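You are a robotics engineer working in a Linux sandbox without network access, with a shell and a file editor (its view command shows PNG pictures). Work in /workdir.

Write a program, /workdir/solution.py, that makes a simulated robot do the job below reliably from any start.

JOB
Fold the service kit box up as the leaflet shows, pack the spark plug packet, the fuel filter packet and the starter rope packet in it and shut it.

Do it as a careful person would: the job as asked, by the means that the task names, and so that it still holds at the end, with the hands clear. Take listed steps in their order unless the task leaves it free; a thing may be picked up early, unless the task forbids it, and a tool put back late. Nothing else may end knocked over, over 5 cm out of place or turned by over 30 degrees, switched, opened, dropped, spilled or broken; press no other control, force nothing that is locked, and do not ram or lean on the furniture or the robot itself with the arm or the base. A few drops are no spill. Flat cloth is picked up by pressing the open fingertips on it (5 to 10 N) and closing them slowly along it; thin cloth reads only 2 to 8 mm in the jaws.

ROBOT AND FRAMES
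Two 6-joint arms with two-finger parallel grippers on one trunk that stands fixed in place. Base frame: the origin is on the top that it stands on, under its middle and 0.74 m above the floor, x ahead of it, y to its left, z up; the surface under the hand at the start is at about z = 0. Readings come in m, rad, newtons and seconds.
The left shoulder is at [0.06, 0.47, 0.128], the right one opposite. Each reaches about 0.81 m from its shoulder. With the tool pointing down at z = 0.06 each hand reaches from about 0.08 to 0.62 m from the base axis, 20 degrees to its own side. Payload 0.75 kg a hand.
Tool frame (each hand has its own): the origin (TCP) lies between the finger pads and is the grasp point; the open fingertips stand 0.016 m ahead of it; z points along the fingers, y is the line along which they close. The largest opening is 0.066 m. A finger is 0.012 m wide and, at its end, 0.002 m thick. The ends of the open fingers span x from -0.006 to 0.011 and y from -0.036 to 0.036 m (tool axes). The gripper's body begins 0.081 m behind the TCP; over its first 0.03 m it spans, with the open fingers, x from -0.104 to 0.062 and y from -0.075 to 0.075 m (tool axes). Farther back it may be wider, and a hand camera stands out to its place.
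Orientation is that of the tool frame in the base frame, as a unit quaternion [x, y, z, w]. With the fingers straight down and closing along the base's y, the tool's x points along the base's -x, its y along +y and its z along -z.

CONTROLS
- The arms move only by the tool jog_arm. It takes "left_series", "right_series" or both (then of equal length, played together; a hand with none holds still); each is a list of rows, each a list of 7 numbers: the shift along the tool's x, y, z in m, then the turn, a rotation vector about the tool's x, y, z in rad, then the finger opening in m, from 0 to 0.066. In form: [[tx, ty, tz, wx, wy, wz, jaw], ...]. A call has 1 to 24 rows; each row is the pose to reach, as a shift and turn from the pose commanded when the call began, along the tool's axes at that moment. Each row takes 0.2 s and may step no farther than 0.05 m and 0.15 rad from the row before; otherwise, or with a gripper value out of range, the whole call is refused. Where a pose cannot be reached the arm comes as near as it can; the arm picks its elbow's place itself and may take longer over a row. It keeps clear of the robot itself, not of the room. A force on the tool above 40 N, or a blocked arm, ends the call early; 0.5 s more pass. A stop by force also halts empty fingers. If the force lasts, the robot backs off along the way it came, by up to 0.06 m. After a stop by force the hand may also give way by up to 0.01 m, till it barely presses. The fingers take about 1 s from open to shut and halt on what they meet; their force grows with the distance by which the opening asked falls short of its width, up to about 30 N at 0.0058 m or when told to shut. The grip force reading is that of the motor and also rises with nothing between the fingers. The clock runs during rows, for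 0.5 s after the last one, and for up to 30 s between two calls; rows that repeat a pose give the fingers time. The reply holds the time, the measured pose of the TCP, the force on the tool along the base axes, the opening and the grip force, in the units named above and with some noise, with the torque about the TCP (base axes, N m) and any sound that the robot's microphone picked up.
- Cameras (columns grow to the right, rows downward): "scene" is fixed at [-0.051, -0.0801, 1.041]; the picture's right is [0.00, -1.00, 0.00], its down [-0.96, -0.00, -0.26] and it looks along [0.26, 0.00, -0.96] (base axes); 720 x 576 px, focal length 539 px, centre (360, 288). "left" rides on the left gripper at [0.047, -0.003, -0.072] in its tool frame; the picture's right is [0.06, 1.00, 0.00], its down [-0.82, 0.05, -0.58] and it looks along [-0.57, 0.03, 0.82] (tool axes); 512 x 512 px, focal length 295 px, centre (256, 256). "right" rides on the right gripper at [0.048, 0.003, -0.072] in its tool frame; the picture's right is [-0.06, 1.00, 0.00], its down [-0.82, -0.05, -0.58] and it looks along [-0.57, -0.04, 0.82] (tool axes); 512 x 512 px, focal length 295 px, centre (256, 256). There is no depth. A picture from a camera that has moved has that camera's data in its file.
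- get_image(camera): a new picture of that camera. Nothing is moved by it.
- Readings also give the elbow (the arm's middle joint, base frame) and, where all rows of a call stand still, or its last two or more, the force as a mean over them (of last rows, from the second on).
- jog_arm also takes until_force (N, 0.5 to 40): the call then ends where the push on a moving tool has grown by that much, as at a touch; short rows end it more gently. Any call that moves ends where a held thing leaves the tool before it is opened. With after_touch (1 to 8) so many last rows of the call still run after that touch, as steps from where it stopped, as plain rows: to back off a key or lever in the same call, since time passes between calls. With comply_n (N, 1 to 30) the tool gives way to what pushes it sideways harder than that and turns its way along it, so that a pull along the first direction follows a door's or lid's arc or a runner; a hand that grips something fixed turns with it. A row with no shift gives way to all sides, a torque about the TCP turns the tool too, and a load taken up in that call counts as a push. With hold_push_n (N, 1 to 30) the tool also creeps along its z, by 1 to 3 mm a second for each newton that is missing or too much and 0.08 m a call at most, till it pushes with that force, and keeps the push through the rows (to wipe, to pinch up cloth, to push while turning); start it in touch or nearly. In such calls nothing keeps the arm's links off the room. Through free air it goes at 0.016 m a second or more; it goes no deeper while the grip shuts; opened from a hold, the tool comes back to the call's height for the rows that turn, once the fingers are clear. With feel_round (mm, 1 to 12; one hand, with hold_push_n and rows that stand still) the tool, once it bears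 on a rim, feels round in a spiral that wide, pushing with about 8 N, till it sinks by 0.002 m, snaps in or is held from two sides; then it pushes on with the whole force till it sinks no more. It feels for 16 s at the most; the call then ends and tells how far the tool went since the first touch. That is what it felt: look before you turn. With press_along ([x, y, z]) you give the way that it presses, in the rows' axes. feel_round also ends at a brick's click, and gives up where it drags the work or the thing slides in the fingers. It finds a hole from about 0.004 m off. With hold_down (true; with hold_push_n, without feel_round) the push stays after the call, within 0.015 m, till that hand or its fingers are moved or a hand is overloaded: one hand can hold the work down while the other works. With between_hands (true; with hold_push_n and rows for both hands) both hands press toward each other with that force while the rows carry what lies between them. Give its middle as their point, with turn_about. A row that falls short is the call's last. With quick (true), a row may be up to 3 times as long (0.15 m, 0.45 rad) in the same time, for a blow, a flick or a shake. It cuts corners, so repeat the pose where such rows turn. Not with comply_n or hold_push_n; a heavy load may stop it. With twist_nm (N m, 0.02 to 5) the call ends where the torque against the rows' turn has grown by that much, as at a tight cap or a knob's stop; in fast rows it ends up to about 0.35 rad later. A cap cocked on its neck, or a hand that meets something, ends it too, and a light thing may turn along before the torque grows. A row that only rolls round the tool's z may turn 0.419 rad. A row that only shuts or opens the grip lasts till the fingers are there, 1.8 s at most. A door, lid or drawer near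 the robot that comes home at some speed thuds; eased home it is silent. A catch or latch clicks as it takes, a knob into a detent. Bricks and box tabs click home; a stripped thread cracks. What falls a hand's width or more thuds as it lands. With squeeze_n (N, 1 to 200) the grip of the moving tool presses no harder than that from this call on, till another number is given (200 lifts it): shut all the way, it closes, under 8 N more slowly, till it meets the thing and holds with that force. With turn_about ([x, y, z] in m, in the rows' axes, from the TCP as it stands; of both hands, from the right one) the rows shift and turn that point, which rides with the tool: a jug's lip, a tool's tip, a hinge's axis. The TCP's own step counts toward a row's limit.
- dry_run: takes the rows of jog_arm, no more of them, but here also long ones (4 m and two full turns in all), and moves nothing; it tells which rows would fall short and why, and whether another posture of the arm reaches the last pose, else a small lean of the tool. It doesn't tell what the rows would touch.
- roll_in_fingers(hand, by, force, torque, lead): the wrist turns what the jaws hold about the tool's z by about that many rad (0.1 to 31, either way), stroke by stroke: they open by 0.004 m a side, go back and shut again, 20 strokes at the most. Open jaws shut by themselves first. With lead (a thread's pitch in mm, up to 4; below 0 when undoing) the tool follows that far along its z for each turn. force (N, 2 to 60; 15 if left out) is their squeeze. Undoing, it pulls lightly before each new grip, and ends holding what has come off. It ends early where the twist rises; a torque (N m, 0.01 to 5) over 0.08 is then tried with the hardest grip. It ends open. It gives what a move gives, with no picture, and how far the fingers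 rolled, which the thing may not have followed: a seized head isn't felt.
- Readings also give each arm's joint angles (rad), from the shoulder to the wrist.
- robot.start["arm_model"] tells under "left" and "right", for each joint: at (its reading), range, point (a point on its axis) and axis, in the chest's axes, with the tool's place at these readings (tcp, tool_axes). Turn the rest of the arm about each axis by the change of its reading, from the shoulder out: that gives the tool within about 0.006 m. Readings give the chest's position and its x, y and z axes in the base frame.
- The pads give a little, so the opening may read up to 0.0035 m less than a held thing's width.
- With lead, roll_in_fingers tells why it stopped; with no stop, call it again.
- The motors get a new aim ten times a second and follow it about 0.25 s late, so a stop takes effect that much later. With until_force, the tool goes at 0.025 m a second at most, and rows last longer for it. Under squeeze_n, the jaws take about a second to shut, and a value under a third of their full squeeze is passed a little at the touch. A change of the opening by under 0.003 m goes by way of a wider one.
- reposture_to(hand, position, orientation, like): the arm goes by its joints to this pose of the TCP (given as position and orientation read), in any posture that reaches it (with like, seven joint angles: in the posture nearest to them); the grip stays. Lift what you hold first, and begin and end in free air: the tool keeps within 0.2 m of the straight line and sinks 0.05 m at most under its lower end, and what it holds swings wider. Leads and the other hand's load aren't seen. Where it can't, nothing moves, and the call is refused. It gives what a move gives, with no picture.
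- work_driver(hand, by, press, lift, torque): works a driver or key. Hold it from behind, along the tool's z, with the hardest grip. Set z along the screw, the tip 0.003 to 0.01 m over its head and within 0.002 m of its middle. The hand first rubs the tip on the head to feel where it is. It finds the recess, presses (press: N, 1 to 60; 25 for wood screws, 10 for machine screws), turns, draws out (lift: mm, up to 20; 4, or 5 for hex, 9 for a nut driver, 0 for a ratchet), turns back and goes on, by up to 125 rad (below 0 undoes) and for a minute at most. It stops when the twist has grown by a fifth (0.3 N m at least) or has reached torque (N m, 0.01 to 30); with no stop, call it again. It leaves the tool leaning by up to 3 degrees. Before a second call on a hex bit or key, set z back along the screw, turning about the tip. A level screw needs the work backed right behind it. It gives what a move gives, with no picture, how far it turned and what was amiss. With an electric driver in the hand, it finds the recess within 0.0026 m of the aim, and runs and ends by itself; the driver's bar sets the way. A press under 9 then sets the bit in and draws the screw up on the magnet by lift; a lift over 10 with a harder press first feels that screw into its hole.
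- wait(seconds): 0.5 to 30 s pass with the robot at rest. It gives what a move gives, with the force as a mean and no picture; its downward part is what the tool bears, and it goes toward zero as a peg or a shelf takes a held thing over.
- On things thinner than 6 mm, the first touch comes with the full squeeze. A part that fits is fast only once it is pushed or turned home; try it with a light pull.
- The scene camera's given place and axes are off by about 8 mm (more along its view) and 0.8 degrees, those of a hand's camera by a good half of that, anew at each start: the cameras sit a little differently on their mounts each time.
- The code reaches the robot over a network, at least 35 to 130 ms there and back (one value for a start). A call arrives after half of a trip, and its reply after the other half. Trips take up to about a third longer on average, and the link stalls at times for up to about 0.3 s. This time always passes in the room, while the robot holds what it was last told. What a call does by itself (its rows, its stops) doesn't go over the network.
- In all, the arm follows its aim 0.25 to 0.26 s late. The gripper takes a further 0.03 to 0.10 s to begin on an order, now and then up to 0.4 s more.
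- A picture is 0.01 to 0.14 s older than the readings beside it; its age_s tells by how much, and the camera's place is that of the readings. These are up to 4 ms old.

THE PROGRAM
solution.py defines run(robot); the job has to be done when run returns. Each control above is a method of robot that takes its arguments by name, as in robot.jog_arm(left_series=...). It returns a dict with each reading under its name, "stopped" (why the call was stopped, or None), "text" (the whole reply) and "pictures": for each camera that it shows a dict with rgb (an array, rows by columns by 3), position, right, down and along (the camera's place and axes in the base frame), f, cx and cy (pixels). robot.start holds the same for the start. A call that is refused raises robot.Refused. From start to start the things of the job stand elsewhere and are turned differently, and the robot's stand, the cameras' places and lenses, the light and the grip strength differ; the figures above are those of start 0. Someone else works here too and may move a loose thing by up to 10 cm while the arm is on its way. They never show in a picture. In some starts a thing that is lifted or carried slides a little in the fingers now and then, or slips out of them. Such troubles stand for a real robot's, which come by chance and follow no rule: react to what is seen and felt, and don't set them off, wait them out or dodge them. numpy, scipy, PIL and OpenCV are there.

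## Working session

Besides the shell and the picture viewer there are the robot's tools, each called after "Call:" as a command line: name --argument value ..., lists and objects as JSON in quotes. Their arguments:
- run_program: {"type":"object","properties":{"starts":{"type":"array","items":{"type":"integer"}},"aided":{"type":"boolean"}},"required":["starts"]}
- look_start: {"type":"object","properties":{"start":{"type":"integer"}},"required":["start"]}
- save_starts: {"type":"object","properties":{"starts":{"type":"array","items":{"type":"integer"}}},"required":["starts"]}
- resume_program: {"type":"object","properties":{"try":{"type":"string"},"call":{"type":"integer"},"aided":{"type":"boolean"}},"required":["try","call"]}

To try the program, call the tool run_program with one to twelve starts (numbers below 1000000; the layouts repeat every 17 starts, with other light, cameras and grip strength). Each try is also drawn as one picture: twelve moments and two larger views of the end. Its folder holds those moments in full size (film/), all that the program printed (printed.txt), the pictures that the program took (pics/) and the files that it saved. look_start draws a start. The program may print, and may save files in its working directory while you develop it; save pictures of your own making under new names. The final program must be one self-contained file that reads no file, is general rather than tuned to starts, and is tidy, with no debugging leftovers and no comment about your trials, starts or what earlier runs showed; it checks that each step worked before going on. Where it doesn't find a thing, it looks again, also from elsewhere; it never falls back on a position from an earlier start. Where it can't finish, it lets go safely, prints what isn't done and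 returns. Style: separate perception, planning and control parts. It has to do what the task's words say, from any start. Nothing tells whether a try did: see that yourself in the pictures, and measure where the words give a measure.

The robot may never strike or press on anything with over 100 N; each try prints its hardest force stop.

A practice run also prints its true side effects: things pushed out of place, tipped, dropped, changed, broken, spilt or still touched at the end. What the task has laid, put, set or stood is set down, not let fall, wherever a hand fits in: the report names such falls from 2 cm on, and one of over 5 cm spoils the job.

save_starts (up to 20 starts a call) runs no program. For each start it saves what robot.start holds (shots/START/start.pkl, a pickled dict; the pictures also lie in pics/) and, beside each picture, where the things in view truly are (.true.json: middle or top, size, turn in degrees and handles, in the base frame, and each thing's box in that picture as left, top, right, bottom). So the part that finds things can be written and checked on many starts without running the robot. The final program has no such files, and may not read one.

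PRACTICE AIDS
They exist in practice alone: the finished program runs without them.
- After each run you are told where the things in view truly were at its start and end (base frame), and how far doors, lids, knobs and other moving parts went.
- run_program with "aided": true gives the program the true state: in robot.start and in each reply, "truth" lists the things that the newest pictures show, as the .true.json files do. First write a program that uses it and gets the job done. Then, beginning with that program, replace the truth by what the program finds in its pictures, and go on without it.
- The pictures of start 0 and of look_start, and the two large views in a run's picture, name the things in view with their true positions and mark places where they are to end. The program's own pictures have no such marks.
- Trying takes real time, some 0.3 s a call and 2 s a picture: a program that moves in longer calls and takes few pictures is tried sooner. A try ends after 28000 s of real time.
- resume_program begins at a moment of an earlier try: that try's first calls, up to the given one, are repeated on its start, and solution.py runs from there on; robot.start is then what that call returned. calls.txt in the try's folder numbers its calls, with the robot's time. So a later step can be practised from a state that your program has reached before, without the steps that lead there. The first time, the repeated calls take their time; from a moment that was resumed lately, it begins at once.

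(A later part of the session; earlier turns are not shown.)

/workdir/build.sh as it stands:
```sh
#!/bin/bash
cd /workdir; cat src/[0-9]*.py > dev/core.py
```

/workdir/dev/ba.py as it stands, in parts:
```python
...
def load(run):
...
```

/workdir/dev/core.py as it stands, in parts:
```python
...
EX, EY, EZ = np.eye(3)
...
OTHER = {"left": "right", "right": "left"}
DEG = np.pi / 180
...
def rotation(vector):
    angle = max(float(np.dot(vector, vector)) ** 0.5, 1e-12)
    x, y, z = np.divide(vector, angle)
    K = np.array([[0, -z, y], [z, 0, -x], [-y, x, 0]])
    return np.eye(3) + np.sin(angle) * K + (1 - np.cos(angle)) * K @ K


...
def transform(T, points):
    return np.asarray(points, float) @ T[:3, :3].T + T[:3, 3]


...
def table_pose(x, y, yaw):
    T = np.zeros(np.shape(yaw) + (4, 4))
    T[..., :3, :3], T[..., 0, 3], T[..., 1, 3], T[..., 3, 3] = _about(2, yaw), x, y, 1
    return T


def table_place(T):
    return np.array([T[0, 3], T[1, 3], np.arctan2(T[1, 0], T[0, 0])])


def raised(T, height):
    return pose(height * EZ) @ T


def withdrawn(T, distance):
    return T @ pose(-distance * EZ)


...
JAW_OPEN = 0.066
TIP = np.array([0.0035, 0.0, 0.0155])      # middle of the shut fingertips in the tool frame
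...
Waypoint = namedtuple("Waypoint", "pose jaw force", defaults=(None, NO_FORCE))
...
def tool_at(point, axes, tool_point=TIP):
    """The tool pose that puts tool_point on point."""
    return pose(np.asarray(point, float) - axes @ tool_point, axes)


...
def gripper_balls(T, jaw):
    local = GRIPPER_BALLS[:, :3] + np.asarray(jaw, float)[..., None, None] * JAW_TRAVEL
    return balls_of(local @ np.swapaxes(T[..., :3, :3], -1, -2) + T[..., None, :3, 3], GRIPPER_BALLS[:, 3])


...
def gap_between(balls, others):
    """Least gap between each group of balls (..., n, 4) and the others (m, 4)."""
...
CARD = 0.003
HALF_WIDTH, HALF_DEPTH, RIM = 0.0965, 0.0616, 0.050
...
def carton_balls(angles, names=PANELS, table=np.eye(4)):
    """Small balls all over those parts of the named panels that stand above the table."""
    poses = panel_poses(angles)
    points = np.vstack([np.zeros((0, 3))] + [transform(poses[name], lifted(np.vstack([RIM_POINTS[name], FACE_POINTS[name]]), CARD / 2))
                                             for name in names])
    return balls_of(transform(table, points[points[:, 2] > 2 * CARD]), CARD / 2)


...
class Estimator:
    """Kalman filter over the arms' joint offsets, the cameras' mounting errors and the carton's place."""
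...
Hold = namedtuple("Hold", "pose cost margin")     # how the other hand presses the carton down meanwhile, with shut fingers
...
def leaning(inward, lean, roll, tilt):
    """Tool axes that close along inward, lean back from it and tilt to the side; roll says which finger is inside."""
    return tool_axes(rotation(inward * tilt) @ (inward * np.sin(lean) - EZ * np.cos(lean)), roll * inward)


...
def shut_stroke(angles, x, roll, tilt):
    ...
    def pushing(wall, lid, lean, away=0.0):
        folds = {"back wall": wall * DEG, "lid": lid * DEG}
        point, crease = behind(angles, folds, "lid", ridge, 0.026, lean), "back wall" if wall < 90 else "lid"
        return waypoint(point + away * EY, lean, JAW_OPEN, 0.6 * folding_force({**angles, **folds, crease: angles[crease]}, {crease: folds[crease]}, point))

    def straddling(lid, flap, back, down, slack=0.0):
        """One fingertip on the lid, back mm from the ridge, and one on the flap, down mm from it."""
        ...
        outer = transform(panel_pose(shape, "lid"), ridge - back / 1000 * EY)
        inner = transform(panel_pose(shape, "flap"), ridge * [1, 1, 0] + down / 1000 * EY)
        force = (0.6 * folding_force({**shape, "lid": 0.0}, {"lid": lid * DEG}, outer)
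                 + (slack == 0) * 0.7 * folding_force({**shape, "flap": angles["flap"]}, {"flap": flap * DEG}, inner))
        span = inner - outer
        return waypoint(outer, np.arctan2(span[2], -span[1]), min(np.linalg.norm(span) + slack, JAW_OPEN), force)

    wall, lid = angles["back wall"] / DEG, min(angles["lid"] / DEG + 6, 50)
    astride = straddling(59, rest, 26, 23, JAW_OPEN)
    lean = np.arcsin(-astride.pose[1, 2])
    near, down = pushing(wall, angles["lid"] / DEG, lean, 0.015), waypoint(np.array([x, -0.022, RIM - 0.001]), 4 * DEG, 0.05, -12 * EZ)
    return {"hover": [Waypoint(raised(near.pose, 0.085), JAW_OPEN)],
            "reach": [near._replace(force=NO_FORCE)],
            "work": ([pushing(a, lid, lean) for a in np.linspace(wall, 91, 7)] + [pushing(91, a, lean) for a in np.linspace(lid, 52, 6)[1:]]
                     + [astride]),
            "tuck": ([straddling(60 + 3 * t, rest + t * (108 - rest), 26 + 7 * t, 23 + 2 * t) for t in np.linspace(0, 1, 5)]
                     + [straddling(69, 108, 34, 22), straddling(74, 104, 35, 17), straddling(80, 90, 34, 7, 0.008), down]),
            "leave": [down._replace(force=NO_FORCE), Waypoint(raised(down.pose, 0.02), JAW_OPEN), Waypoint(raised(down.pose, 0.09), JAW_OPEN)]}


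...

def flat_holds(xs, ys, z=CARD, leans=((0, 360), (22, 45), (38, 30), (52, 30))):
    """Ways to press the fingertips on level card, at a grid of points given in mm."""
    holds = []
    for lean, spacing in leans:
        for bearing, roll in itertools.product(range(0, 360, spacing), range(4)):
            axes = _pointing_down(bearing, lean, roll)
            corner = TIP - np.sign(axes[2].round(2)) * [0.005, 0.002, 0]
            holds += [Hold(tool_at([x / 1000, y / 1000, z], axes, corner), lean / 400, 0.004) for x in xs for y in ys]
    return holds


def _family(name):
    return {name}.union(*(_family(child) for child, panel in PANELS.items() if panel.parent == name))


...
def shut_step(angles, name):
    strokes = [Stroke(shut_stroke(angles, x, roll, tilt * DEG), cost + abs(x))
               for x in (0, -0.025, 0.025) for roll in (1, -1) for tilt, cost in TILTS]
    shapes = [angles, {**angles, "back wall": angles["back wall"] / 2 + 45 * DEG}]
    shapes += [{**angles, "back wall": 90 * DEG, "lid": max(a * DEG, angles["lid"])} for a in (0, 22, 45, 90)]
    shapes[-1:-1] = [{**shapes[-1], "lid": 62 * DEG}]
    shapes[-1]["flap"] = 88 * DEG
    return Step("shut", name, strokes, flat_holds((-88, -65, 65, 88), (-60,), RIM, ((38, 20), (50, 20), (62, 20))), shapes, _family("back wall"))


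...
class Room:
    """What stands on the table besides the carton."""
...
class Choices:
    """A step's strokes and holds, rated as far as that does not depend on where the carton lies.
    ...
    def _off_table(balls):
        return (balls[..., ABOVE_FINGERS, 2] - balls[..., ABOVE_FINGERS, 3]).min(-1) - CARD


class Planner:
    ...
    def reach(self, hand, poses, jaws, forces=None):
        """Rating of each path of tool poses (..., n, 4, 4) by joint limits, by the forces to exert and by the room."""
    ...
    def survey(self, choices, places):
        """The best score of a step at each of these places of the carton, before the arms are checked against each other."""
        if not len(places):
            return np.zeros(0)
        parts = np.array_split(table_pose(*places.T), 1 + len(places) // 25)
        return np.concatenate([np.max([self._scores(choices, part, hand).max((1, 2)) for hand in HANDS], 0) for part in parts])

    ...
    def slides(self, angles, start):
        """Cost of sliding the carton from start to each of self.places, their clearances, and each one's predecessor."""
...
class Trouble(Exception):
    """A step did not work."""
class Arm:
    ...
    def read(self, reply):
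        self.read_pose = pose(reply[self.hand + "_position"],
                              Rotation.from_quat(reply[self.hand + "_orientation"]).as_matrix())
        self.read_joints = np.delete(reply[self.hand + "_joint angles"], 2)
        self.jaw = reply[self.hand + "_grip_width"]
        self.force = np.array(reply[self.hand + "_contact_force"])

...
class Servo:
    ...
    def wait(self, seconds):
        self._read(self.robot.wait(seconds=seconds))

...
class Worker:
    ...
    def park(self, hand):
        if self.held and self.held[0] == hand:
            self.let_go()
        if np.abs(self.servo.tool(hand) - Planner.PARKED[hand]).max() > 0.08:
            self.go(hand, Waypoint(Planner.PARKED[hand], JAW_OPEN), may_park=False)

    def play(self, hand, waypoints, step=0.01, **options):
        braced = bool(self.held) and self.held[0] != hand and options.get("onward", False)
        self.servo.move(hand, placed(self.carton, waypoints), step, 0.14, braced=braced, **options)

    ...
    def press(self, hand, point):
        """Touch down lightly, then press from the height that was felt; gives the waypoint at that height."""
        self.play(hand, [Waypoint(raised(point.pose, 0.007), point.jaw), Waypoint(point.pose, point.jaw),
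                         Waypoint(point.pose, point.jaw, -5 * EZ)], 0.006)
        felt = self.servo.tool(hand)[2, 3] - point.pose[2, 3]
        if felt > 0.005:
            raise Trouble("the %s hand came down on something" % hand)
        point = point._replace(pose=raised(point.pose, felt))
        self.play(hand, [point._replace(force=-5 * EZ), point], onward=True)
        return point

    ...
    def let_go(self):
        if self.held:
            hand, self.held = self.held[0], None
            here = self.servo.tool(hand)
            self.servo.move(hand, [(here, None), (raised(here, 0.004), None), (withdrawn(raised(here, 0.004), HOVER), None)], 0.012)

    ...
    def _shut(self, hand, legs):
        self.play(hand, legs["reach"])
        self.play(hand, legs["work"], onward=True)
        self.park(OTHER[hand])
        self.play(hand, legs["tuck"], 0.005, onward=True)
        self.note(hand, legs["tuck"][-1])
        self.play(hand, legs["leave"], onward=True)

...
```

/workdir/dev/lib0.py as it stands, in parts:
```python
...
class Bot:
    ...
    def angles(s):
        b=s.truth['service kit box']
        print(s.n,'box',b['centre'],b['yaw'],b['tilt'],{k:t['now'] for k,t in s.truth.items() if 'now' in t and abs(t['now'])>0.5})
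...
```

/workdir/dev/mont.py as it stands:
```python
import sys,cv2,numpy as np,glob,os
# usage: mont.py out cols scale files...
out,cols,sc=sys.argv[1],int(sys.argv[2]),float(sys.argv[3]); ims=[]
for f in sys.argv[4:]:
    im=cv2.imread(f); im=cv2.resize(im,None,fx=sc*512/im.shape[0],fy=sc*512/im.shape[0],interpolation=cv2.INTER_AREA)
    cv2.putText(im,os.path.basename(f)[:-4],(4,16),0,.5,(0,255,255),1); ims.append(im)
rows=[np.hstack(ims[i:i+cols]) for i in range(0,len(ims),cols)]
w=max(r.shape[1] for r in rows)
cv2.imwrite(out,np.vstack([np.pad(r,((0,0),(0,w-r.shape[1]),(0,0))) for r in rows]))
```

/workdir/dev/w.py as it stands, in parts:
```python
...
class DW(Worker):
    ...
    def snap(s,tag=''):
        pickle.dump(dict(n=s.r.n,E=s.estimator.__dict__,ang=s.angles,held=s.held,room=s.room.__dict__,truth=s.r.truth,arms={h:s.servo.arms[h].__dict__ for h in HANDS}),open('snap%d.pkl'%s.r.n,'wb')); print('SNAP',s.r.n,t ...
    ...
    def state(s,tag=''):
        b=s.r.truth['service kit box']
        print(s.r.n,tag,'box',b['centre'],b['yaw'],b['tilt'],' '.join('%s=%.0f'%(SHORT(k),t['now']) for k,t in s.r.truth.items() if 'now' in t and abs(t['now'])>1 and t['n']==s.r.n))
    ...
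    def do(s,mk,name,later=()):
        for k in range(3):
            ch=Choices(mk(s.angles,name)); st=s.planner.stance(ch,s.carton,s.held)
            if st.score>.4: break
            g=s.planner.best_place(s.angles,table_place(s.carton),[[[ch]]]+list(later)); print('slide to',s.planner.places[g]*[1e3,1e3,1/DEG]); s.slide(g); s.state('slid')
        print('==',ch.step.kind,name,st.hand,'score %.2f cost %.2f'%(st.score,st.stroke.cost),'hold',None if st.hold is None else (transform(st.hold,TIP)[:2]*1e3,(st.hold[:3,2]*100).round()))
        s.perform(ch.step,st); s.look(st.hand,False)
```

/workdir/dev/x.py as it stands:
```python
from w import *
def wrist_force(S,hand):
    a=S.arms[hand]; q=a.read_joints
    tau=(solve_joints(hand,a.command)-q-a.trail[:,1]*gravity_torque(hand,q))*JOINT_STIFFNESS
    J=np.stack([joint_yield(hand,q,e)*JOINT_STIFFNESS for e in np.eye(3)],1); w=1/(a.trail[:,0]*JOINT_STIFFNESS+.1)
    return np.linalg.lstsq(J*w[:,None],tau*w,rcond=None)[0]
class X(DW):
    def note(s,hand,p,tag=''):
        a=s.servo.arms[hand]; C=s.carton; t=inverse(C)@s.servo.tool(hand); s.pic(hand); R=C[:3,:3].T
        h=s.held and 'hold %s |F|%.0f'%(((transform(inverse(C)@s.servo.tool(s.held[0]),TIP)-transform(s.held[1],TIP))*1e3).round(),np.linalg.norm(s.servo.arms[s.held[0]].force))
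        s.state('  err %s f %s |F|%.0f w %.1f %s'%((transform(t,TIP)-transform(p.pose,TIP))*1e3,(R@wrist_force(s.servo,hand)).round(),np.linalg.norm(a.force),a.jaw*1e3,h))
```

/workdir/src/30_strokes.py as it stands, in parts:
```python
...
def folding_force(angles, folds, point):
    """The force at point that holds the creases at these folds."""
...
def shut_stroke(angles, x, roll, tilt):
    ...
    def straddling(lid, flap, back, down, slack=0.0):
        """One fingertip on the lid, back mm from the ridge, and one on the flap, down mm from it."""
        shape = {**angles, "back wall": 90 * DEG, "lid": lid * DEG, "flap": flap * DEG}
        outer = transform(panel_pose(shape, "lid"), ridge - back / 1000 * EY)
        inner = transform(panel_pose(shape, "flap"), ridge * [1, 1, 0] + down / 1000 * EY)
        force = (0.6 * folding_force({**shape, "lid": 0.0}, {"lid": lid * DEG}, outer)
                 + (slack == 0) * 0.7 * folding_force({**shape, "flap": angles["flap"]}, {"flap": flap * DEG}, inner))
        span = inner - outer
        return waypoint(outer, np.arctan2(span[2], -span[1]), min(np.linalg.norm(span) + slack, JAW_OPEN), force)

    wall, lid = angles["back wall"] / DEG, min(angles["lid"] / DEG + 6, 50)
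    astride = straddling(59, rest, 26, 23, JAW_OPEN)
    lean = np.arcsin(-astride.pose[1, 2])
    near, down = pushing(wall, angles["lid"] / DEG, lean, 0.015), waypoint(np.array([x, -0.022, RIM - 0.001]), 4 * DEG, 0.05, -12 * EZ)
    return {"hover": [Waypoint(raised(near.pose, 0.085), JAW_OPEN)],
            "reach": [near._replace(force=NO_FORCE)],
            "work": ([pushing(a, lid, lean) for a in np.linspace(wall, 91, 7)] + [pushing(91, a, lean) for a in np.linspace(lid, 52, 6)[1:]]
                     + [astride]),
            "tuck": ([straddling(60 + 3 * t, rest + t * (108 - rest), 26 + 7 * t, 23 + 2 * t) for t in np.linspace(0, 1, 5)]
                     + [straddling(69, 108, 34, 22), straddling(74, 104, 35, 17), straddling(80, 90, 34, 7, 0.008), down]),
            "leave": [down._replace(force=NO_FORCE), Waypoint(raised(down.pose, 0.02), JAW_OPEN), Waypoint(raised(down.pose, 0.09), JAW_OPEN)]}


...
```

View /workdir/v/m.png

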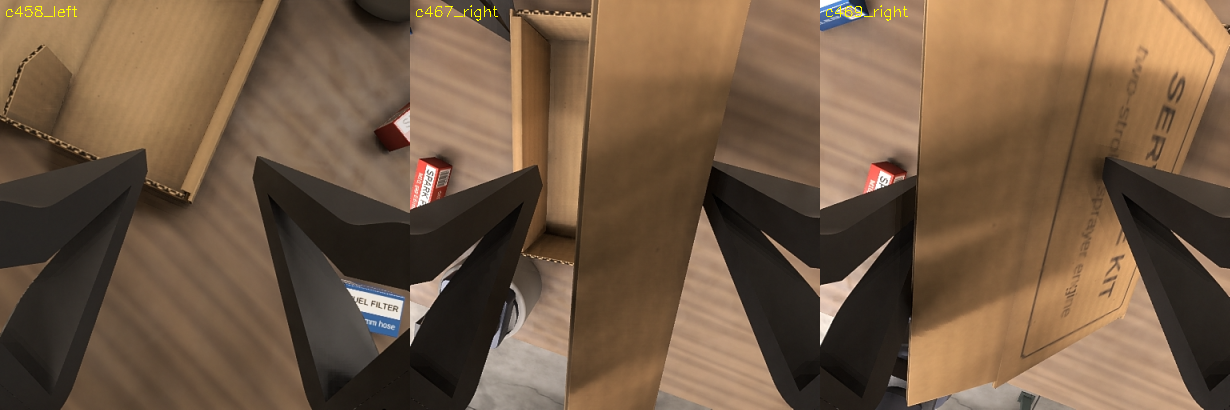

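```bash
cd /workdir && python - <<'E'
s=open('src/30_strokes.py').read()
s=s.replace('def flat_holds(xs, ys, z=CARD, leans=((0, 360), (22, 45), (38, 30), (52, 30))):','def flat_holds(xs, ys):')
s=s.replace('for lean, spacing in leans:','for lean, spacing in ((0, 360), (22, 45), (38, 30), (52, 30)):')
s=s.replace('[x / 1000, y / 1000, z], axes, corner)','[x / 1000, y / 1000, CARD], axes, corner)')
s=s.replace('flat_holds((-88, -65, 65, 88), (-60,), RIM, ((38, 20), (50, 20), (62, 20)))','wall_holds()')
s=s.replace('''def _family(name):''','''def wall_holds():
    """Ways to press the fingertips on an end of the front wall, with their edge level across its top."""
    holds = []
    for s, turn, lean, roll in itertools.product((-1, 1), (-20, 0, 20, 38), (35, 48, 60), (1, -1)):
        inward = rotation(-s * turn * DEG * EZ) @ (-s * EX)
        point = np.array([s * 0.086, -0.0575, RIM]) + 0.002 * rotation(np.cross(inward, EZ) * lean * DEG) @ inward
        holds.append(Hold(tool_at(point, leaning(inward, lean * DEG, roll, 0)), lean / 600 + abs(turn) / 300, 0.004))
    return holds


def _family(name):''')
a=s.index('    astride = straddling(59'); b=s.index('    near, down = pushing(')
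s=s[:a]+'    lean = 20 * DEG\n'+s[b:]
s=s.replace('''np.linspace(lid, 52, 6)[1:]]
                     + [astride]),''','''np.linspace(lid, 59, 7)[1:]]),''')
s=s.replace('''"work": ([pushing(a, lid, lean) for a in np.linspace(wall, 91, 7)] + [pushing(91, a, lean) for a in np.linspace(lid, 59, 7)[1:]]),''','''"work": [pushing(a, lid, lean) for a in np.linspace(wall, 91, 7)] + [pushing(91, a, lean) for a in np.linspace(lid, 59, 7)[1:]],''')
open('src/30_strokes.py','w').write(s)
s=open('src/60_job.py').read()
s=s.replace('''        if felt > 0.005:
            raise Trouble("the %s hand came down on something" % hand)''','''        if abs(felt) > 0.005:
            raise Trouble("the %s hand did not come down on the card" % hand)''')
s=s.replace('''        self.park(OTHER[hand])
        self.play(hand, legs["tuck"]''','''        self.play(hand, legs["tuck"]''')
open('src/60_job.py','w').write(s)
E
./build.sh; cat > /tmp/t.py <<'E'
import sys,pickle,time; sys.path.insert(0,'/workdir/dev')
from core import *
np.set_printoptions(precision=1,suppress=True,linewidth=200)
st=pickle.load(open('/workdir/runs/060_start4/snap445.pkl','rb')); ang=st['ang']
E=Estimator(); E.__dict__.update(st['E']); R=Room(); R.__dict__.update(st['room']); P=Planner(R,E)
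costs,gaps,_=P.slides(ang,table_place(E.carton)); pl=P.places[gaps>.01]; pl=pl[np.random.default_rng(0).permutation(len(pl))[:400]]
for f,n in((shut_step,'lid'),):
    ch=Choices(f(ang,n)); sc=P.survey(ch,pl); print(n,len(ch.holds),(ch.hold_ratings>.8).sum(),(sc>.4).mean(),(sc>.7).mean()); ang=ch.step.shapes[-1]
for h,r in list(zip(ch.holds,ch.hold_ratings))[:24:2]: print(transform(h,TIP)*1e3,(h[:3,2]*100).round(),(h[:3,1]*100).round(),round(r,2))
print(ch.stroke_ratings)
E
python /tmp/t.py
```

```text
lid 36 4 0.0 0.0
[-85.1 -57.8  51.7] [ 81. -30. -50.] [ 47. -17.  87.] 0.46
[-84.7 -57.5  51.5] [ 74.   0. -67.] [67.  0. 74.] 0.82
[-85.  -57.5  51.7] [ 87.   0. -50.] [50.  0. 87.] 0.57
[-84.5 -56.9  51.1] [ 54.  20. -82.] [77. 28. 57.] 0.41
[-84.7 -57.   51.5] [ 70.  25. -67.] [63. 23. 74.] 0.7
[-85.1 -57.2  51.7] [ 81.  30. -50.] [47. 17. 87.] 0.43
[-84.7 -56.5  51.1] [ 45.  35. -82.] [65. 50. 57.] 0.31
[-84.9 -56.7  51.5] [ 59.  46. -67.] [53. 41. 74.] 0.78
[-85.2 -56.9  51.7] [ 68.  53. -50.] [39. 31. 87.] 0.53
[ 85.1 -57.8  51.7] [-81. -30. -50.] [-47. -17.  87.] 0.46
[ 84.7 -57.5  51.5] [-74.   0. -67.] [-67.   0.  74.] 0.82
[ 85.  -57.5  51.7] [-87.   0. -50.] [-50.   0.  87.] 0.57
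[ 0.5  1.6 -1.4  0.1 -1.7  0.5 -1.4  1.6 -1.7  0.1  0.5  1.6 -1.4  0.5 -2.5  0.5 -0.1  0.9  0.7 -0.1  0.5  0.9 -0.1 -0.1  0.7  0.5 -1.4  1.6 -2.5  0.5]
```

```bash
cd /workdir && cat >> /tmp/t.py <<'E'
print('pair',ch.pair_ratings.max(1))
C=table_pose(*pl.T)
for hand in HANDS:
    st_=np.stack([P.reach(hand,C[:,None]@k.poses,k.jaws,k.forces@np.swapaxes(C[:,:3,:3],1,2)) for k in ch.keys],1)
    ho=P.reach(OTHER[hand],(C[:,None]@ch.holds)[:,:,None],0.0)
    print(hand,(np.minimum(st_,ch.stroke_ratings).max(1)>.5).mean(),(st_.max(1)>.5).mean(),(np.minimum(ho,ch.hold_ratings).max(1)>.5).mean(),((st_.max(1)>.5)&(ho.max(1)>.5)).mean())
k=ch.keys[0]; sh=[carton_balls(s) for s in ch.step.shapes]; b=gripper_balls(k.poses,k.jaws)
print([(int(s),round(gap_between(x[ABOVE_FINGERS],sh[s])*1e3)) for x,s in zip(b,k.stages)], (ch._off_table(b)*1e3).round(), gap_between(b[:, ABOVE_TIPS], carton_balls(ch.step.shapes[0], set(PANELS) - ch.step.touched))*1e3)
E
python /tmp/t.py | tail -6
```

```text
[ 85.  -57.5  51.7] [-87.   0. -50.] [-50.   0.  87.] 0.57
[ 0.5  1.6 -1.4  0.1 -1.7  0.5 -1.4  1.6 -1.7  0.1  0.5  1.6 -1.4  0.5 -2.5  0.5 -0.1  0.9  0.7 -0.1  0.5  0.9 -0.1 -0.1  0.7  0.5 -1.4  1.6 -2.5  0.5]
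pair [-0.1 -0.1 -0.1 -0.1 -0.1 -0.1 -0.1 -0.1 -0.1 -0.1 -0.  -0.6  0.5 -0.6  0.5  0.4  0.4  0.5  0.   0.5  0.4  0.5  0.4  0.5  0.  -0.   0.5 -0.6  0.5 -0.6]
left 0.1025 0.125 0.8475 0.115
right 0.655 0.705 0.5775 0.465
[(0, 88), (0, 4), (0, 30), (1, 14), (2, 37), (3, 53), (4, 60), (5, 67), (6, 103), (6, 80), (6, 78), (6, 66), (6, 66), (6, 156)] [219. 134. 161. 188. 200. 198. 180. 160. 150. 127. 125. 113. 113. 203.] [177.1 110.2 113.5 126.7 121.1 116.5 106.7  81.3  53.   29.6  29.9  24.9  24.9 114.4]
```

```bash
cd /workdir && python - <<'E'
s=open('src/30_strokes.py').read()
s=s.replace('''(slack == 0) * 0.7 * folding_force({**shape, "flap": angles["flap"]}, {"flap": flap * DEG}, inner))''','''(slack == 0) * down / 45 * folding_force({**shape, "flap": angles["flap"]}, {"flap": flap * DEG}, inner))''')
open('src/30_strokes.py','w').write(s)
E
./build.sh; python /tmp/t.py | grep -E "^(lid|pair)"; cat > solution.py <<'E'
import sys; sys.path.insert(0,'/workdir/dev')
from x import *
class Y(X):
    def _shut(s,hand,legs):
        s.snap('hover'); s.play(hand, legs["reach"])
        w=legs['work']
        s.play(hand, w[:7], onward=True); s.note(hand,w[6])
        s.play(hand, w[7:], onward=True); s.note(hand,w[-1]); s.snap()
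        for p in legs['tuck']:
            s.play(hand,[p],0.005,onward=True); s.note(hand,p)
        s.snap('down')
        s.play(hand, legs["leave"], onward=True)
def run(robot):
    d=Y(robot,('060_start4',445)); s=d
    d.do(shut_step,'lid'); d.snap(); d.let_go()
    for k in range(3): d.servo.wait(10); d.state()
E
```

```text
lid 36 4 0.2725 0.0
pair [1.4 1.4 1.4 1.4 1.4 1.4 1.4 1.4 1.4 1.4 1.3 1.3 1.5 1.3 1.5 1.5 1.3 1.5 1.3 1.5 1.5 1.5 1.3 1.5 1.3 1.3 1.5 1.3 1.5 1.3]
```

Call:
resume_program --try "060_start4" --call 445 --aided true

```text
start 4: the program ran to its end; ended at 960 s after 41 calls; force stops 0; side effects: none; picture: runs/061_start4/film.png
truly, at the start (base frame, m): service kit box middle [0.214, -0.144, 0.002], turned -38.0 degrees; spark plug packet middle [0.087, 0.098, 0.01], turned 172.0 degrees; service kit box inside top [0.215, -0.143, 0.003], turned -38.0 degrees; fuel filter packet middle [0.237, 0.162, 0.01], turned 120.0 degrees; starter rope packet middle [0.677, 0.152, 0.009], turned 20.0 degrees; service kit box right back ear middle [0.36, -0.153, 0.002], turned to 0.0 degrees (shut 90.0, open 0.0); service kit box right side middle [0.308, -0.219, 0.002], turned to 0.0 degrees (shut 90.0, open 0.0); box leaflet middle [0.549, -0.132, 0.133], turned -105.0 degrees; service kit box right lid wing middle [0.404, -0.081, 0.002], turned to 0.0 degrees (shut 90.0, open 0.0); service kit box lid flap middle [0.363, 0.044, 0.002], turned to 0.0 degrees (shut 90.0, open 0.0); service kit box right front ear middle [0.253, -0.287, 0.002], turned to -0.0 degrees (shut 90.0, open 0.0); service kit box back wall middle [0.267, -0.077, 0.002], turned to -0.0 degrees (shut 90.0, open 0.0); service kit box left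 lid wing middle [0.232, 0.055, 0.002], turned to 0.0 degrees (shut 90.0, open 0.0); service kit box lid middle [0.316, -0.015, 0.002], turned to -0.0 degrees (shut 90.0, open 0.0); service kit box front wall middle [0.16, -0.211, 0.002], turned to -0.0 degrees (shut 90.0, open 0.0); service kit box wall top middle [0.144, -0.232, 0.002], turned to -0.0 degrees (shut 90.0, open 0.0)
truly, at the end (base frame, m): service kit box middle [0.161, -0.079, 0.002], turned -129.0 degrees; spark plug packet middle [0.087, 0.098, 0.01], turned 172.0 degrees; service kit box inside top [0.163, -0.08, 0.003], turned -129.0 degrees; fuel filter packet middle [0.237, 0.162, 0.01], turned 120.0 degrees; starter rope packet middle [0.677, 0.152, 0.009], turned 20.0 degrees; service kit box left front ear middle [0.158, 0.011, 0.025], turned to 89.6 degrees (shut 90.0, open 0.0); service kit box left side middle [0.222, -0.003, 0.025], turned to 89.3 degrees (shut 90.0, open 0.0); service kit box wall top middle [0.116, -0.042, 0.049], turned to 90.7 degrees (shut 90.0, open 0.0); service kit box inner wall middle [0.119, -0.044, 0.025], turned to 88.4 degrees (shut 90.0, open 0.0); service kit box front wall middle [0.113, -0.04, 0.025], turned to 89.4 degrees (shut 90.0, open 0.0); service kit box left back ear middle [0.253, -0.062, 0.025], turned to 84.3 degrees (shut 90.0, open 0.0); service kit box right side middle [0.101, -0.154, 0.025], turned to 89.3 degrees (shut 90.0, open 0.0); service kit box right back ear middle [0.163, -0.17, 0.025], turned to 88.4 degrees (shut 90.0, open 0.0); service kit box back wall middle [0.226, -0.131, 0.012], turned to 26.6 degrees (shut 90.0, open 0.0); service kit box left lid wing middle [0.336, -0.102, 0.063], turned to 91.5 degrees (shut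 90.0, open 0.0); service kit box right lid wing middle [0.221, -0.244, 0.063], turned to 91.2 degrees (shut 90.0, open 0.0)
truly, parts that move: service kit box right back ear turns from 90 (shut) to 0 (open) degrees: 0 at the start, 0 to 162.6 on the way, 88.4 at the end; service kit box right side turns from 90 (shut) to 0 (open) degrees: 0 at the start, 0 to 89.6 on the way, 89.3 at the end; service kit box right lid wing turns from 90 (shut) to 0 (open) degrees: 0 at the start, 0 to 92.7 on the way, 91.2 at the end; service kit box lid flap turns from 90 (shut) to 0 (open) degrees: 0 at the start, 0 to 50.7 on the way, 48.5 at the end; service kit box right front ear turns from 90 (shut) to 0 (open) degrees: -0 at the start, -0 to 89.8 on the way, 89.8 at the end; service kit box back wall turns from 90 (shut) to 0 (open) degrees: -0 at the start, -1 to 86.5 on the way, 26.6 at the end; service kit box left lid wing turns from 90 (shut) to 0 (open) degrees: 0 at the start, 0 to 91.6 on the way, 91.5 at the end; service kit box lid turns from 90 (shut) to 0 (open) degrees: -0 at the start, -2 to 1.7 on the way, -2 at the end
0. -1.] |F|24 box [0.162, -0.079, 0.002] -129.0 0 RBE=88 RS=89 RFE=90 BW=26 lid=-2 FW=90 WT=89 IW=90 LFE=90 LS=89 LBE=84
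462   err [ 1.4 -1.8  0. ] f [ -3.  -4. -11.] |F|6 w 65.9 hold [-0. -0. -1.] |F|26 box [0.162, -0.079, 0.002] -129.0 0 RBE=88 RS=89 BW=26 LLW=92 lid=-2 FW=90 WT=89 IW=90 LFE=90 LS=89 LBE=84
SNAP 462 
464   err [ 1.6 -2.6  0.8] f [ 0.  1. -1.] |F|13 w 46.0 hold [-0. -0. -1.] |F|25 box [0.162, -0.079, 0.002] -129.0 0 RBE=88 RS=89 BW=26 LLW=92 lid=-2 FW=90 WT=89 IW=90 LFE=90 LS=89 LBE=84
466   err [ 1.1 -1.  -1.2] f [1. 2. 0.] |F|12 w 46.0 hold [-0. -0. -1.] |F|26 box [0.162, -0.079, 0.002] -129.0 0 RBE=88 RS=89 BW=26 LLW=92 lid=-2 FW=90 WT=89 IW=90 LFE=90 LS=89 LBE=84
468   err [ 0.9  2.6 -3.2] f [ 0. -0. -2.] |F|14 w 44.4 hold [-0. -0. -1.] |F|27 box [0.162, -0.079, 0.002] -129.0 0 RBE=88 RS=89 BW=26 LLW=92 lid=-2 FW=90 WT=89 IW=90 LFE=90 LS=89 LBE=84
470   err [ 0.6  6.3 -3. ] f [1. 0. 2.] |F|14 w 42.2 hold [-0. -1. -1.] |F|28 box [0.162, -0.079, 0.002] -129.0 0 RBE=88 RS=89 BW=26 LLW=92 lid=-2 FW=90 WT=90 IW=90 LFE=90 LS=89 LBE=84
472   err [ 0.3  8.  -2.1] f [ 0. -0.  7.] |F|14 w 38.0 hold [-0. -2. -1.] |F|26 box [0.162, -0.079, 0.003] -129.0 1 RBE=88 RS=89 RLW=91 BW=27 lid=-2 FW=90 WT=90 IW=89 LFE=90 LS=89 LBE=84
474   err [-1.5  8.2 -0.8] f [-0. -1.  3.] |F|12 w 38.0 hold [-0. -2. -1.] |F|26 box [0.162, -0.079, 0.003] -129.0 1 RBE=88 RS=89 RLW=91 BW=27 lid=-2 FW=90 WT=90 IW=89 LFE=90 LS=89 LBE=84
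476   err [-0.2 10.7 -2.9] f [-0. -0. -6.] |F|16 w 38.0 hold [-0. -2. -1.] |F|25 box [0.162, -0.079, 0.003] -129.0 1 RBE=88 RS=89 BW=27 LLW=92 lid=-2 FW=89 WT=91 IW=88 LFE=90 LS=89 LBE=84
478   err [-0.3  0.7 -1.7] f [-2. -2. -8.] |F|14 w 44.6 hold [-0. -2. -1.] |F|25 box [0.161, -0.079, 0.002] -129.0 1 RBE=88 RS=89 BW=27 LLW=92 lid=-2 FW=89 WT=91 IW=88 LFE=90 LS=89 LBE=84
480   err [  4.3   4.  -11.6] f [-1. -1. -4.] |F|16 w 49.6 hold [-0. -2. -1.] |F|24 box [0.161, -0.079, 0.002] -129.0 0 RBE=88 RS=89 BW=27 LLW=92 lid=-2 FW=89 WT=91 IW=88 LFE=90 LS=89 LBE=84
SNAP 480 down
   refit None
482 look box [0.161, -0.079, 0.002] -129.0 0 RBE=88 RS=89 BW=27 LLW=92 lid=-2 FW=89 WT=91 IW=88 LFE=90 LS=89 LBE=84
SNAP 482 
484  box [0.161, -0.079, 0.002] -129.0 0 RBE=88 RS=89 BW=27 LLW=92 lid=-2 FW=89 WT=91 IW=88 LFE=90 LS=89 LBE=84
485  box [0.161, -0.079, 0.002] -129.0 0 RBE=88 RS=89 BW=27 LLW=92 lid=-2 FW=89 WT=91 IW=88 LFE=90 LS=89 LBE=84
486  box [0.161, -0.079, 0.002] -129.0 0 RBE=88 RS=89 BW=27 LLW=92 lid=-2 FW=89 WT=91 IW=88 LFE=90 LS=89 LBE=84
```

```bash
cd /workdir && grep -v refit runs/061_start4/printed.txt | cut -c1-230 | head -6;  python dev/mont.py v/m.png 3 0.8 $(ls runs/061_start4/c*.png | head -3)
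```

```text
== shut lid right score 0.40 cost 0.03 hold (array([-84.7, -57.5]), array([ 74.,   0., -67.]))
SNAP 457 hover
460   err [-0.2 -1.8  0.8] f [-1. -1. -4.] |F|11 w 65.9 hold [-0. -0. -1.] |F|24 box [0.162, -0.079, 0.002] -129.0 0 RBE=88 RS=89 RFE=90 BW=26 lid=-2 FW=90 WT=89 IW=90 LFE=90 LS=89 LBE=84
462   err [ 1.4 -1.8  0. ] f [ -3.  -4. -11.] |F|6 w 65.9 hold [-0. -0. -1.] |F|26 box [0.162, -0.079, 0.002] -129.0 0 RBE=88 RS=89 BW=26 LLW=92 lid=-2 FW=90 WT=89 IW=90 LFE=90 LS=89 LBE=84
SNAP 462 
464   err [ 1.6 -2.6  0.8] f [ 0.  1. -1.] |F|13 w 46.0 hold [-0. -0. -1.] |F|25 box [0.162, -0.079, 0.002] -129.0 0 RBE=88 RS=89 BW=26 LLW=92 lid=-2 FW=90 WT=89 IW=90 LFE=90 LS=89 LBE=84
```

View /workdir/v/m.png

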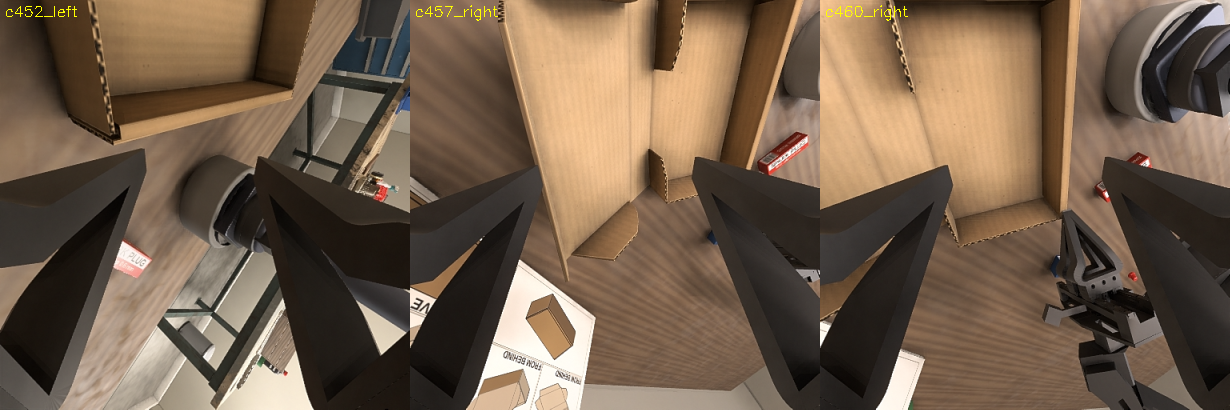

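```bash
cd /workdir && python - <<'E'
s=open('src/30_strokes.py').read()
s=s.replace('pushing(wall, angles["lid"] / DEG, lean, 0.015)','pushing(wall, angles["lid"] / DEG, lean, 0.022)')
s=s.replace('''{"hover": [Waypoint(raised(near.pose, 0.085), JAW_OPEN)],
            "reach": [near._replace''','''{"hover": [Waypoint(withdrawn(near.pose, 0.085), JAW_OPEN)],
            "reach": [near._replace''')
open('src/30_strokes.py','w').write(s)
E
./build.sh; python /tmp/t.py | grep -E "^(lid|pair)"
```

```text
lid 36 4 0.385 0.0
pair [1.4 1.4 1.4 1.4 1.4 1.4 1.4 1.4 1.4 1.4 1.3 1.3 1.5 1.3 1.5 1.5 1.3 1.5 1.3 1.5 1.5 1.5 1.3 1.5 1.3 1.3 1.5 1.3 1.5 1.3]
```

Call:
resume_program --try "060_start4" --call 445 --aided true

```text
start 4: the program ran to its end; ended at 959 s after 41 calls; force stops 0; side effects: kit box flap is still touched; picture: runs/062_start4/film.png
truly, at the start (base frame, m): service kit box middle [0.214, -0.144, 0.002], turned -38.0 degrees; spark plug packet middle [0.087, 0.098, 0.01], turned 172.0 degrees; service kit box inside top [0.215, -0.143, 0.003], turned -38.0 degrees; fuel filter packet middle [0.237, 0.162, 0.01], turned 120.0 degrees; starter rope packet middle [0.677, 0.152, 0.009], turned 20.0 degrees; service kit box right back ear middle [0.36, -0.153, 0.002], turned to 0.0 degrees (shut 90.0, open 0.0); service kit box right side middle [0.308, -0.219, 0.002], turned to 0.0 degrees (shut 90.0, open 0.0); box leaflet middle [0.549, -0.132, 0.133], turned -105.0 degrees; service kit box right lid wing middle [0.404, -0.081, 0.002], turned to 0.0 degrees (shut 90.0, open 0.0); service kit box lid flap middle [0.363, 0.044, 0.002], turned to 0.0 degrees (shut 90.0, open 0.0); service kit box right front ear middle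 [0.253, -0.287, 0.002], turned to -0.0 degrees (shut 90.0, open 0.0); service kit box back wall middle [0.267, -0.077, 0.002], turned to -0.0 degrees (shut 90.0, open 0.0); service kit box left lid wing middle [0.232, 0.055, 0.002], turned to 0.0 degrees (shut 90.0, open 0.0); service kit box lid middle [0.316, -0.015, 0.002], turned to -0.0 degrees (shut 90.0, open 0.0); service kit box front wall middle [0.16, -0.211, 0.002], turned to -0.0 degrees (shut 90.0, open 0.0); service kit box wall top middle [0.144, -0.232, 0.002], turned to -0.0 degrees (shut 90.0, open 0.0)
truly, at the end (base frame, m): service kit box middle [0.167, -0.079, 0.002], turned -126.0 degrees; spark plug packet middle [0.087, 0.098, 0.01], turned 172.0 degrees; service kit box inside top [0.168, -0.08, 0.003], turned -126.0 degrees; fuel filter packet middle [0.237, 0.162, 0.01], turned 120.0 degrees; starter rope packet middle [0.677, 0.152, 0.009], turned 20.0 degrees; service kit box lid flap middle [0.163, -0.077, 0.14], turned to 43.8 degrees (shut 90.0, open 0.0); service kit box left front ear middle [0.159, 0.01, 0.025], turned to 89.6 degrees (shut 90.0, open 0.0); service kit box left side middle [0.224, -0.001, 0.025], turned to 89.3 degrees (shut 90.0, open 0.0); service kit box wall top middle [0.119, -0.045, 0.048], turned to 91.4 degrees (shut 90.0, open 0.0); service kit box lid middle [0.205, -0.107, 0.091], turned to 58.8 degrees (shut 90.0, open 0.0); service kit box right lid wing middle [0.138, -0.172, 0.083], turned to 90.0 degrees (shut 90.0, open 0.0); service kit box inner wall middle [0.122, -0.047, 0.025], turned to 87.8 degrees (shut 90.0, open 0.0); service kit box front wall middle [0.117, -0.043, 0.025], turned to 89.4 degrees (shut 90.0, open 0.0); service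 kit box right side middle [0.11, -0.157, 0.025], turned to 89.3 degrees (shut 90.0, open 0.0); red spray tip middle [0.18, 0.35, 0.008], turned -83.0 degrees; yellow spray tip middle [0.22, 0.43, 0.008], turned -95.0 degrees
truly, parts that move: service kit box right back ear turns from 90 (shut) to 0 (open) degrees: 0 at the start, 0 to 90.1 on the way, 87.9 at the end; service kit box right side turns from 90 (shut) to 0 (open) degrees: 0 at the start, 0 to 89.3 on the way, 89.3 at the end; service kit box right lid wing turns from 90 (shut) to 0 (open) degrees: 0 at the start, 0 to 91.2 on the way, 90 at the end; service kit box lid flap turns from 90 (shut) to 0 (open) degrees: 0 at the start, 0 to 93.6 on the way, 43.8 at the end; service kit box right front ear turns from 90 (shut) to 0 (open) degrees: -0 at the start, -0 to -0 on the way, -0 at the end; service kit box back wall turns from 90 (shut) to 0 (open) degrees: -0 at the start, -0 to 90.6 on the way, 71.6 at the end; service kit box left lid wing turns from 90 (shut) to 0 (open) degrees: 0 at the start, 0 to 91.5 on the way, 90.4 at the end; service kit box lid turns from 90 (shut) to 0 (open) degrees: -0 at the start, -0.6 to 86.3 on the way, 58.8 at the end
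.003] -130.0 1 RBE=90 LF=50 BW=90 LLW=92 lid=6 FW=91 WT=90 IW=89 LFE=91 LS=89 LBE=90
462   err [-0.3 -0.4  0.7] f [-1. -4. -8.] |F|7 w 65.9 hold [-0.  0. -1.] |F|24 box [0.158, -0.078, 0.002] -131.0 0 RS=89 LF=50 BW=90 LLW=92 lid=58 FW=90 WT=90 IW=89 LFE=91 LS=89 LBE=90
SNAP 462 
464   err [ 1.1 -3.1  1.7] f [-1.  0. -5.] |F|12 w 46.1 hold [-0.  0. -1.] |F|23 box [0.158, -0.078, 0.002] -131.0 0 RS=89 LF=50 BW=90 LLW=92 lid=58 FW=90 WT=90 IW=89 LFE=90 LS=89 LBE=90
466   err [ 0.6 -2.5 -0.1] f [ 0.  3. -0.] |F|11 w 46.5 hold [-0.  0. -1.] |F|26 box [0.158, -0.078, 0.002] -131.0 0 RS=89 LF=64 BW=90 LLW=92 lid=61 FW=90 WT=90 IW=89 LFE=90 LS=89 LBE=90
468   err [ 1.   0.4 -1.5] f [1. 2. 0.] |F|11 w 44.7 hold [-0. -1. -1.] |F|26 box [0.158, -0.078, 0.002] -131.0 0 RBE=89 RS=89 LF=73 BW=84 LLW=92 lid=69 FW=89 WT=90 IW=89 LFE=90 LS=89
470   err [ 0.9  2.1 -0.9] f [-1.  2. -2.] |F|8 w 44.9 hold [-0. -1. -1.] |F|29 box [0.159, -0.079, 0.002] -130.0 0 RBE=89 RS=89 LF=85 BW=84 LLW=91 lid=70 FW=89 WT=90 IW=89 LFE=90 LS=89
472   err [ 0.1  3.7 -0.2] f [-1.  3.  2.] |F|11 w 36.8 hold [-0. -1. -1.] |F|25 box [0.165, -0.079, 0.002] -127.0 0 RBE=89 RS=89 LF=94 BW=84 LLW=91 lid=71 FW=89 WT=90 IW=89 LFE=90 LS=89 LBE=89
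474   err [-0.2  4.5  1.1] f [-2.  2. -2.] |F|9 w 36.7 hold [ 0. -1. -1.] |F|24 box [0.166, -0.079, 0.002] -126.0 1 RBE=89 RS=89 LF=91 BW=85 LLW=90 lid=74 FW=89 WT=90 IW=89 LFE=90 LS=89 LBE=89
476   err [-0.8  7.4  4.9] f [ -1.   2. -11.] |F|17 w 37.8 hold [ 0. -1. -1.] |F|25 box [0.167, -0.079, 0.002] -126.0 0 RBE=89 RS=89 LF=88 BW=85 LLW=90 lid=75 FW=89 WT=90 IW=89 LFE=90 LS=89 LBE=89
478   err [-0.8  1.5 -0.8] f [-0. -2. -6.] |F|13 w 45.1 hold [ 0. -1. -1.] |F|26 box [0.167, -0.079, 0.002] -126.0 0 RBE=90 RS=89 LF=51 BW=90 LLW=90 lid=80 FW=90 WT=91 IW=88 LFE=90 LS=89 LBE=90
480   err [0.1 6.7 6.2] f [ -3.  -6. -17.] |F|20 w 50.3 hold [ 0. -1. -1.] |F|23 box [0.167, -0.079, 0.002] -126.0 0 RBE=90 RS=89 LF=21 BW=91 LLW=90 lid=86 FW=89 WT=91 IW=88 LFE=90 LS=89 LBE=90
SNAP 480 down
482 look box [0.167, -0.079, 0.002] -126.0 0 RS=89 RLW=90 LF=41 BW=72 LLW=90 lid=58 FW=90 WT=91 IW=88 LFE=90 LS=89 LBE=88
SNAP 482 
484  box [0.167, -0.079, 0.002] -126.0 0 RBE=88 RS=89 RLW=90 LF=44 LLW=90 lid=59 FW=89 WT=91 IW=88 LFE=90 LS=89 LBE=88
485  box [0.167, -0.079, 0.002] -126.0 0 RBE=88 RS=89 RLW=90 LF=44 LLW=90 lid=59 FW=89 WT=91 IW=88 LFE=90 LS=89 LBE=88
486  box [0.167, -0.079, 0.002] -126.0 0 RBE=88 RS=89 RLW=90 LF=44 LLW=90 lid=59 FW=89 WT=91 IW=88 LFE=90 LS=89 LBE=88
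```

```bash
cd /workdir && python - <<'E'
s=open('src/30_strokes.py').read()
a=s.index('        force = (0.6 * folding_force({**shape, "lid": 0.0}'); b=s.index('        span = inner - outer')
s=s[:a]+'        force = 0.6 * folding_force({**shape, "lid": 0.0}, {"lid": lid * DEG}, outer)\n'+s[b:]
s=s.replace('np.linspace(lid, 59, 7)[1:]]','np.linspace(lid, 50, 6)[1:]]')
s=s.replace('''[straddling(60 + 3 * t, rest + t * (108 - rest), 26 + 7 * t, 23 + 2 * t) for t in np.linspace(0, 1, 5)]
                     + [straddling(69, 108, 34, 22), straddling(74, 104, 35, 17), straddling(80, 90, 34, 7, 0.008), down]''',
'''[straddling(50 + 5 * t, rest + t * (118 - rest), 26 + 12 * t, 26 + 6 * t) for t in np.linspace(0, 1, 5)]
                     + [straddling(63, 118, 38, 30), straddling(70, 118, 38, 26), straddling(76, 110, 38, 18),
                        straddling(82, 90, 36, 7, 0.008), down]''')
s=s.replace('min(angles["lid"] / DEG + 6, 50)','min(angles["lid"] / DEG + 6, 45)')
open('src/30_strokes.py','w').write(s)
E
./build.sh; python /tmp/t.py | grep -E "^(lid|pair)"
```

```text
lid 36 4 0.285 0.0
pair [1.4 1.4 1.4 1.4 1.4 1.4 1.4 1.4 1.4 1.4 1.3 1.3 1.5 1.3 1.5 1.5 1.3 1.5 1.3 1.5 1.5 1.5 1.3 1.5 1.3 1.3 1.5 1.3 1.5 1.3]
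```

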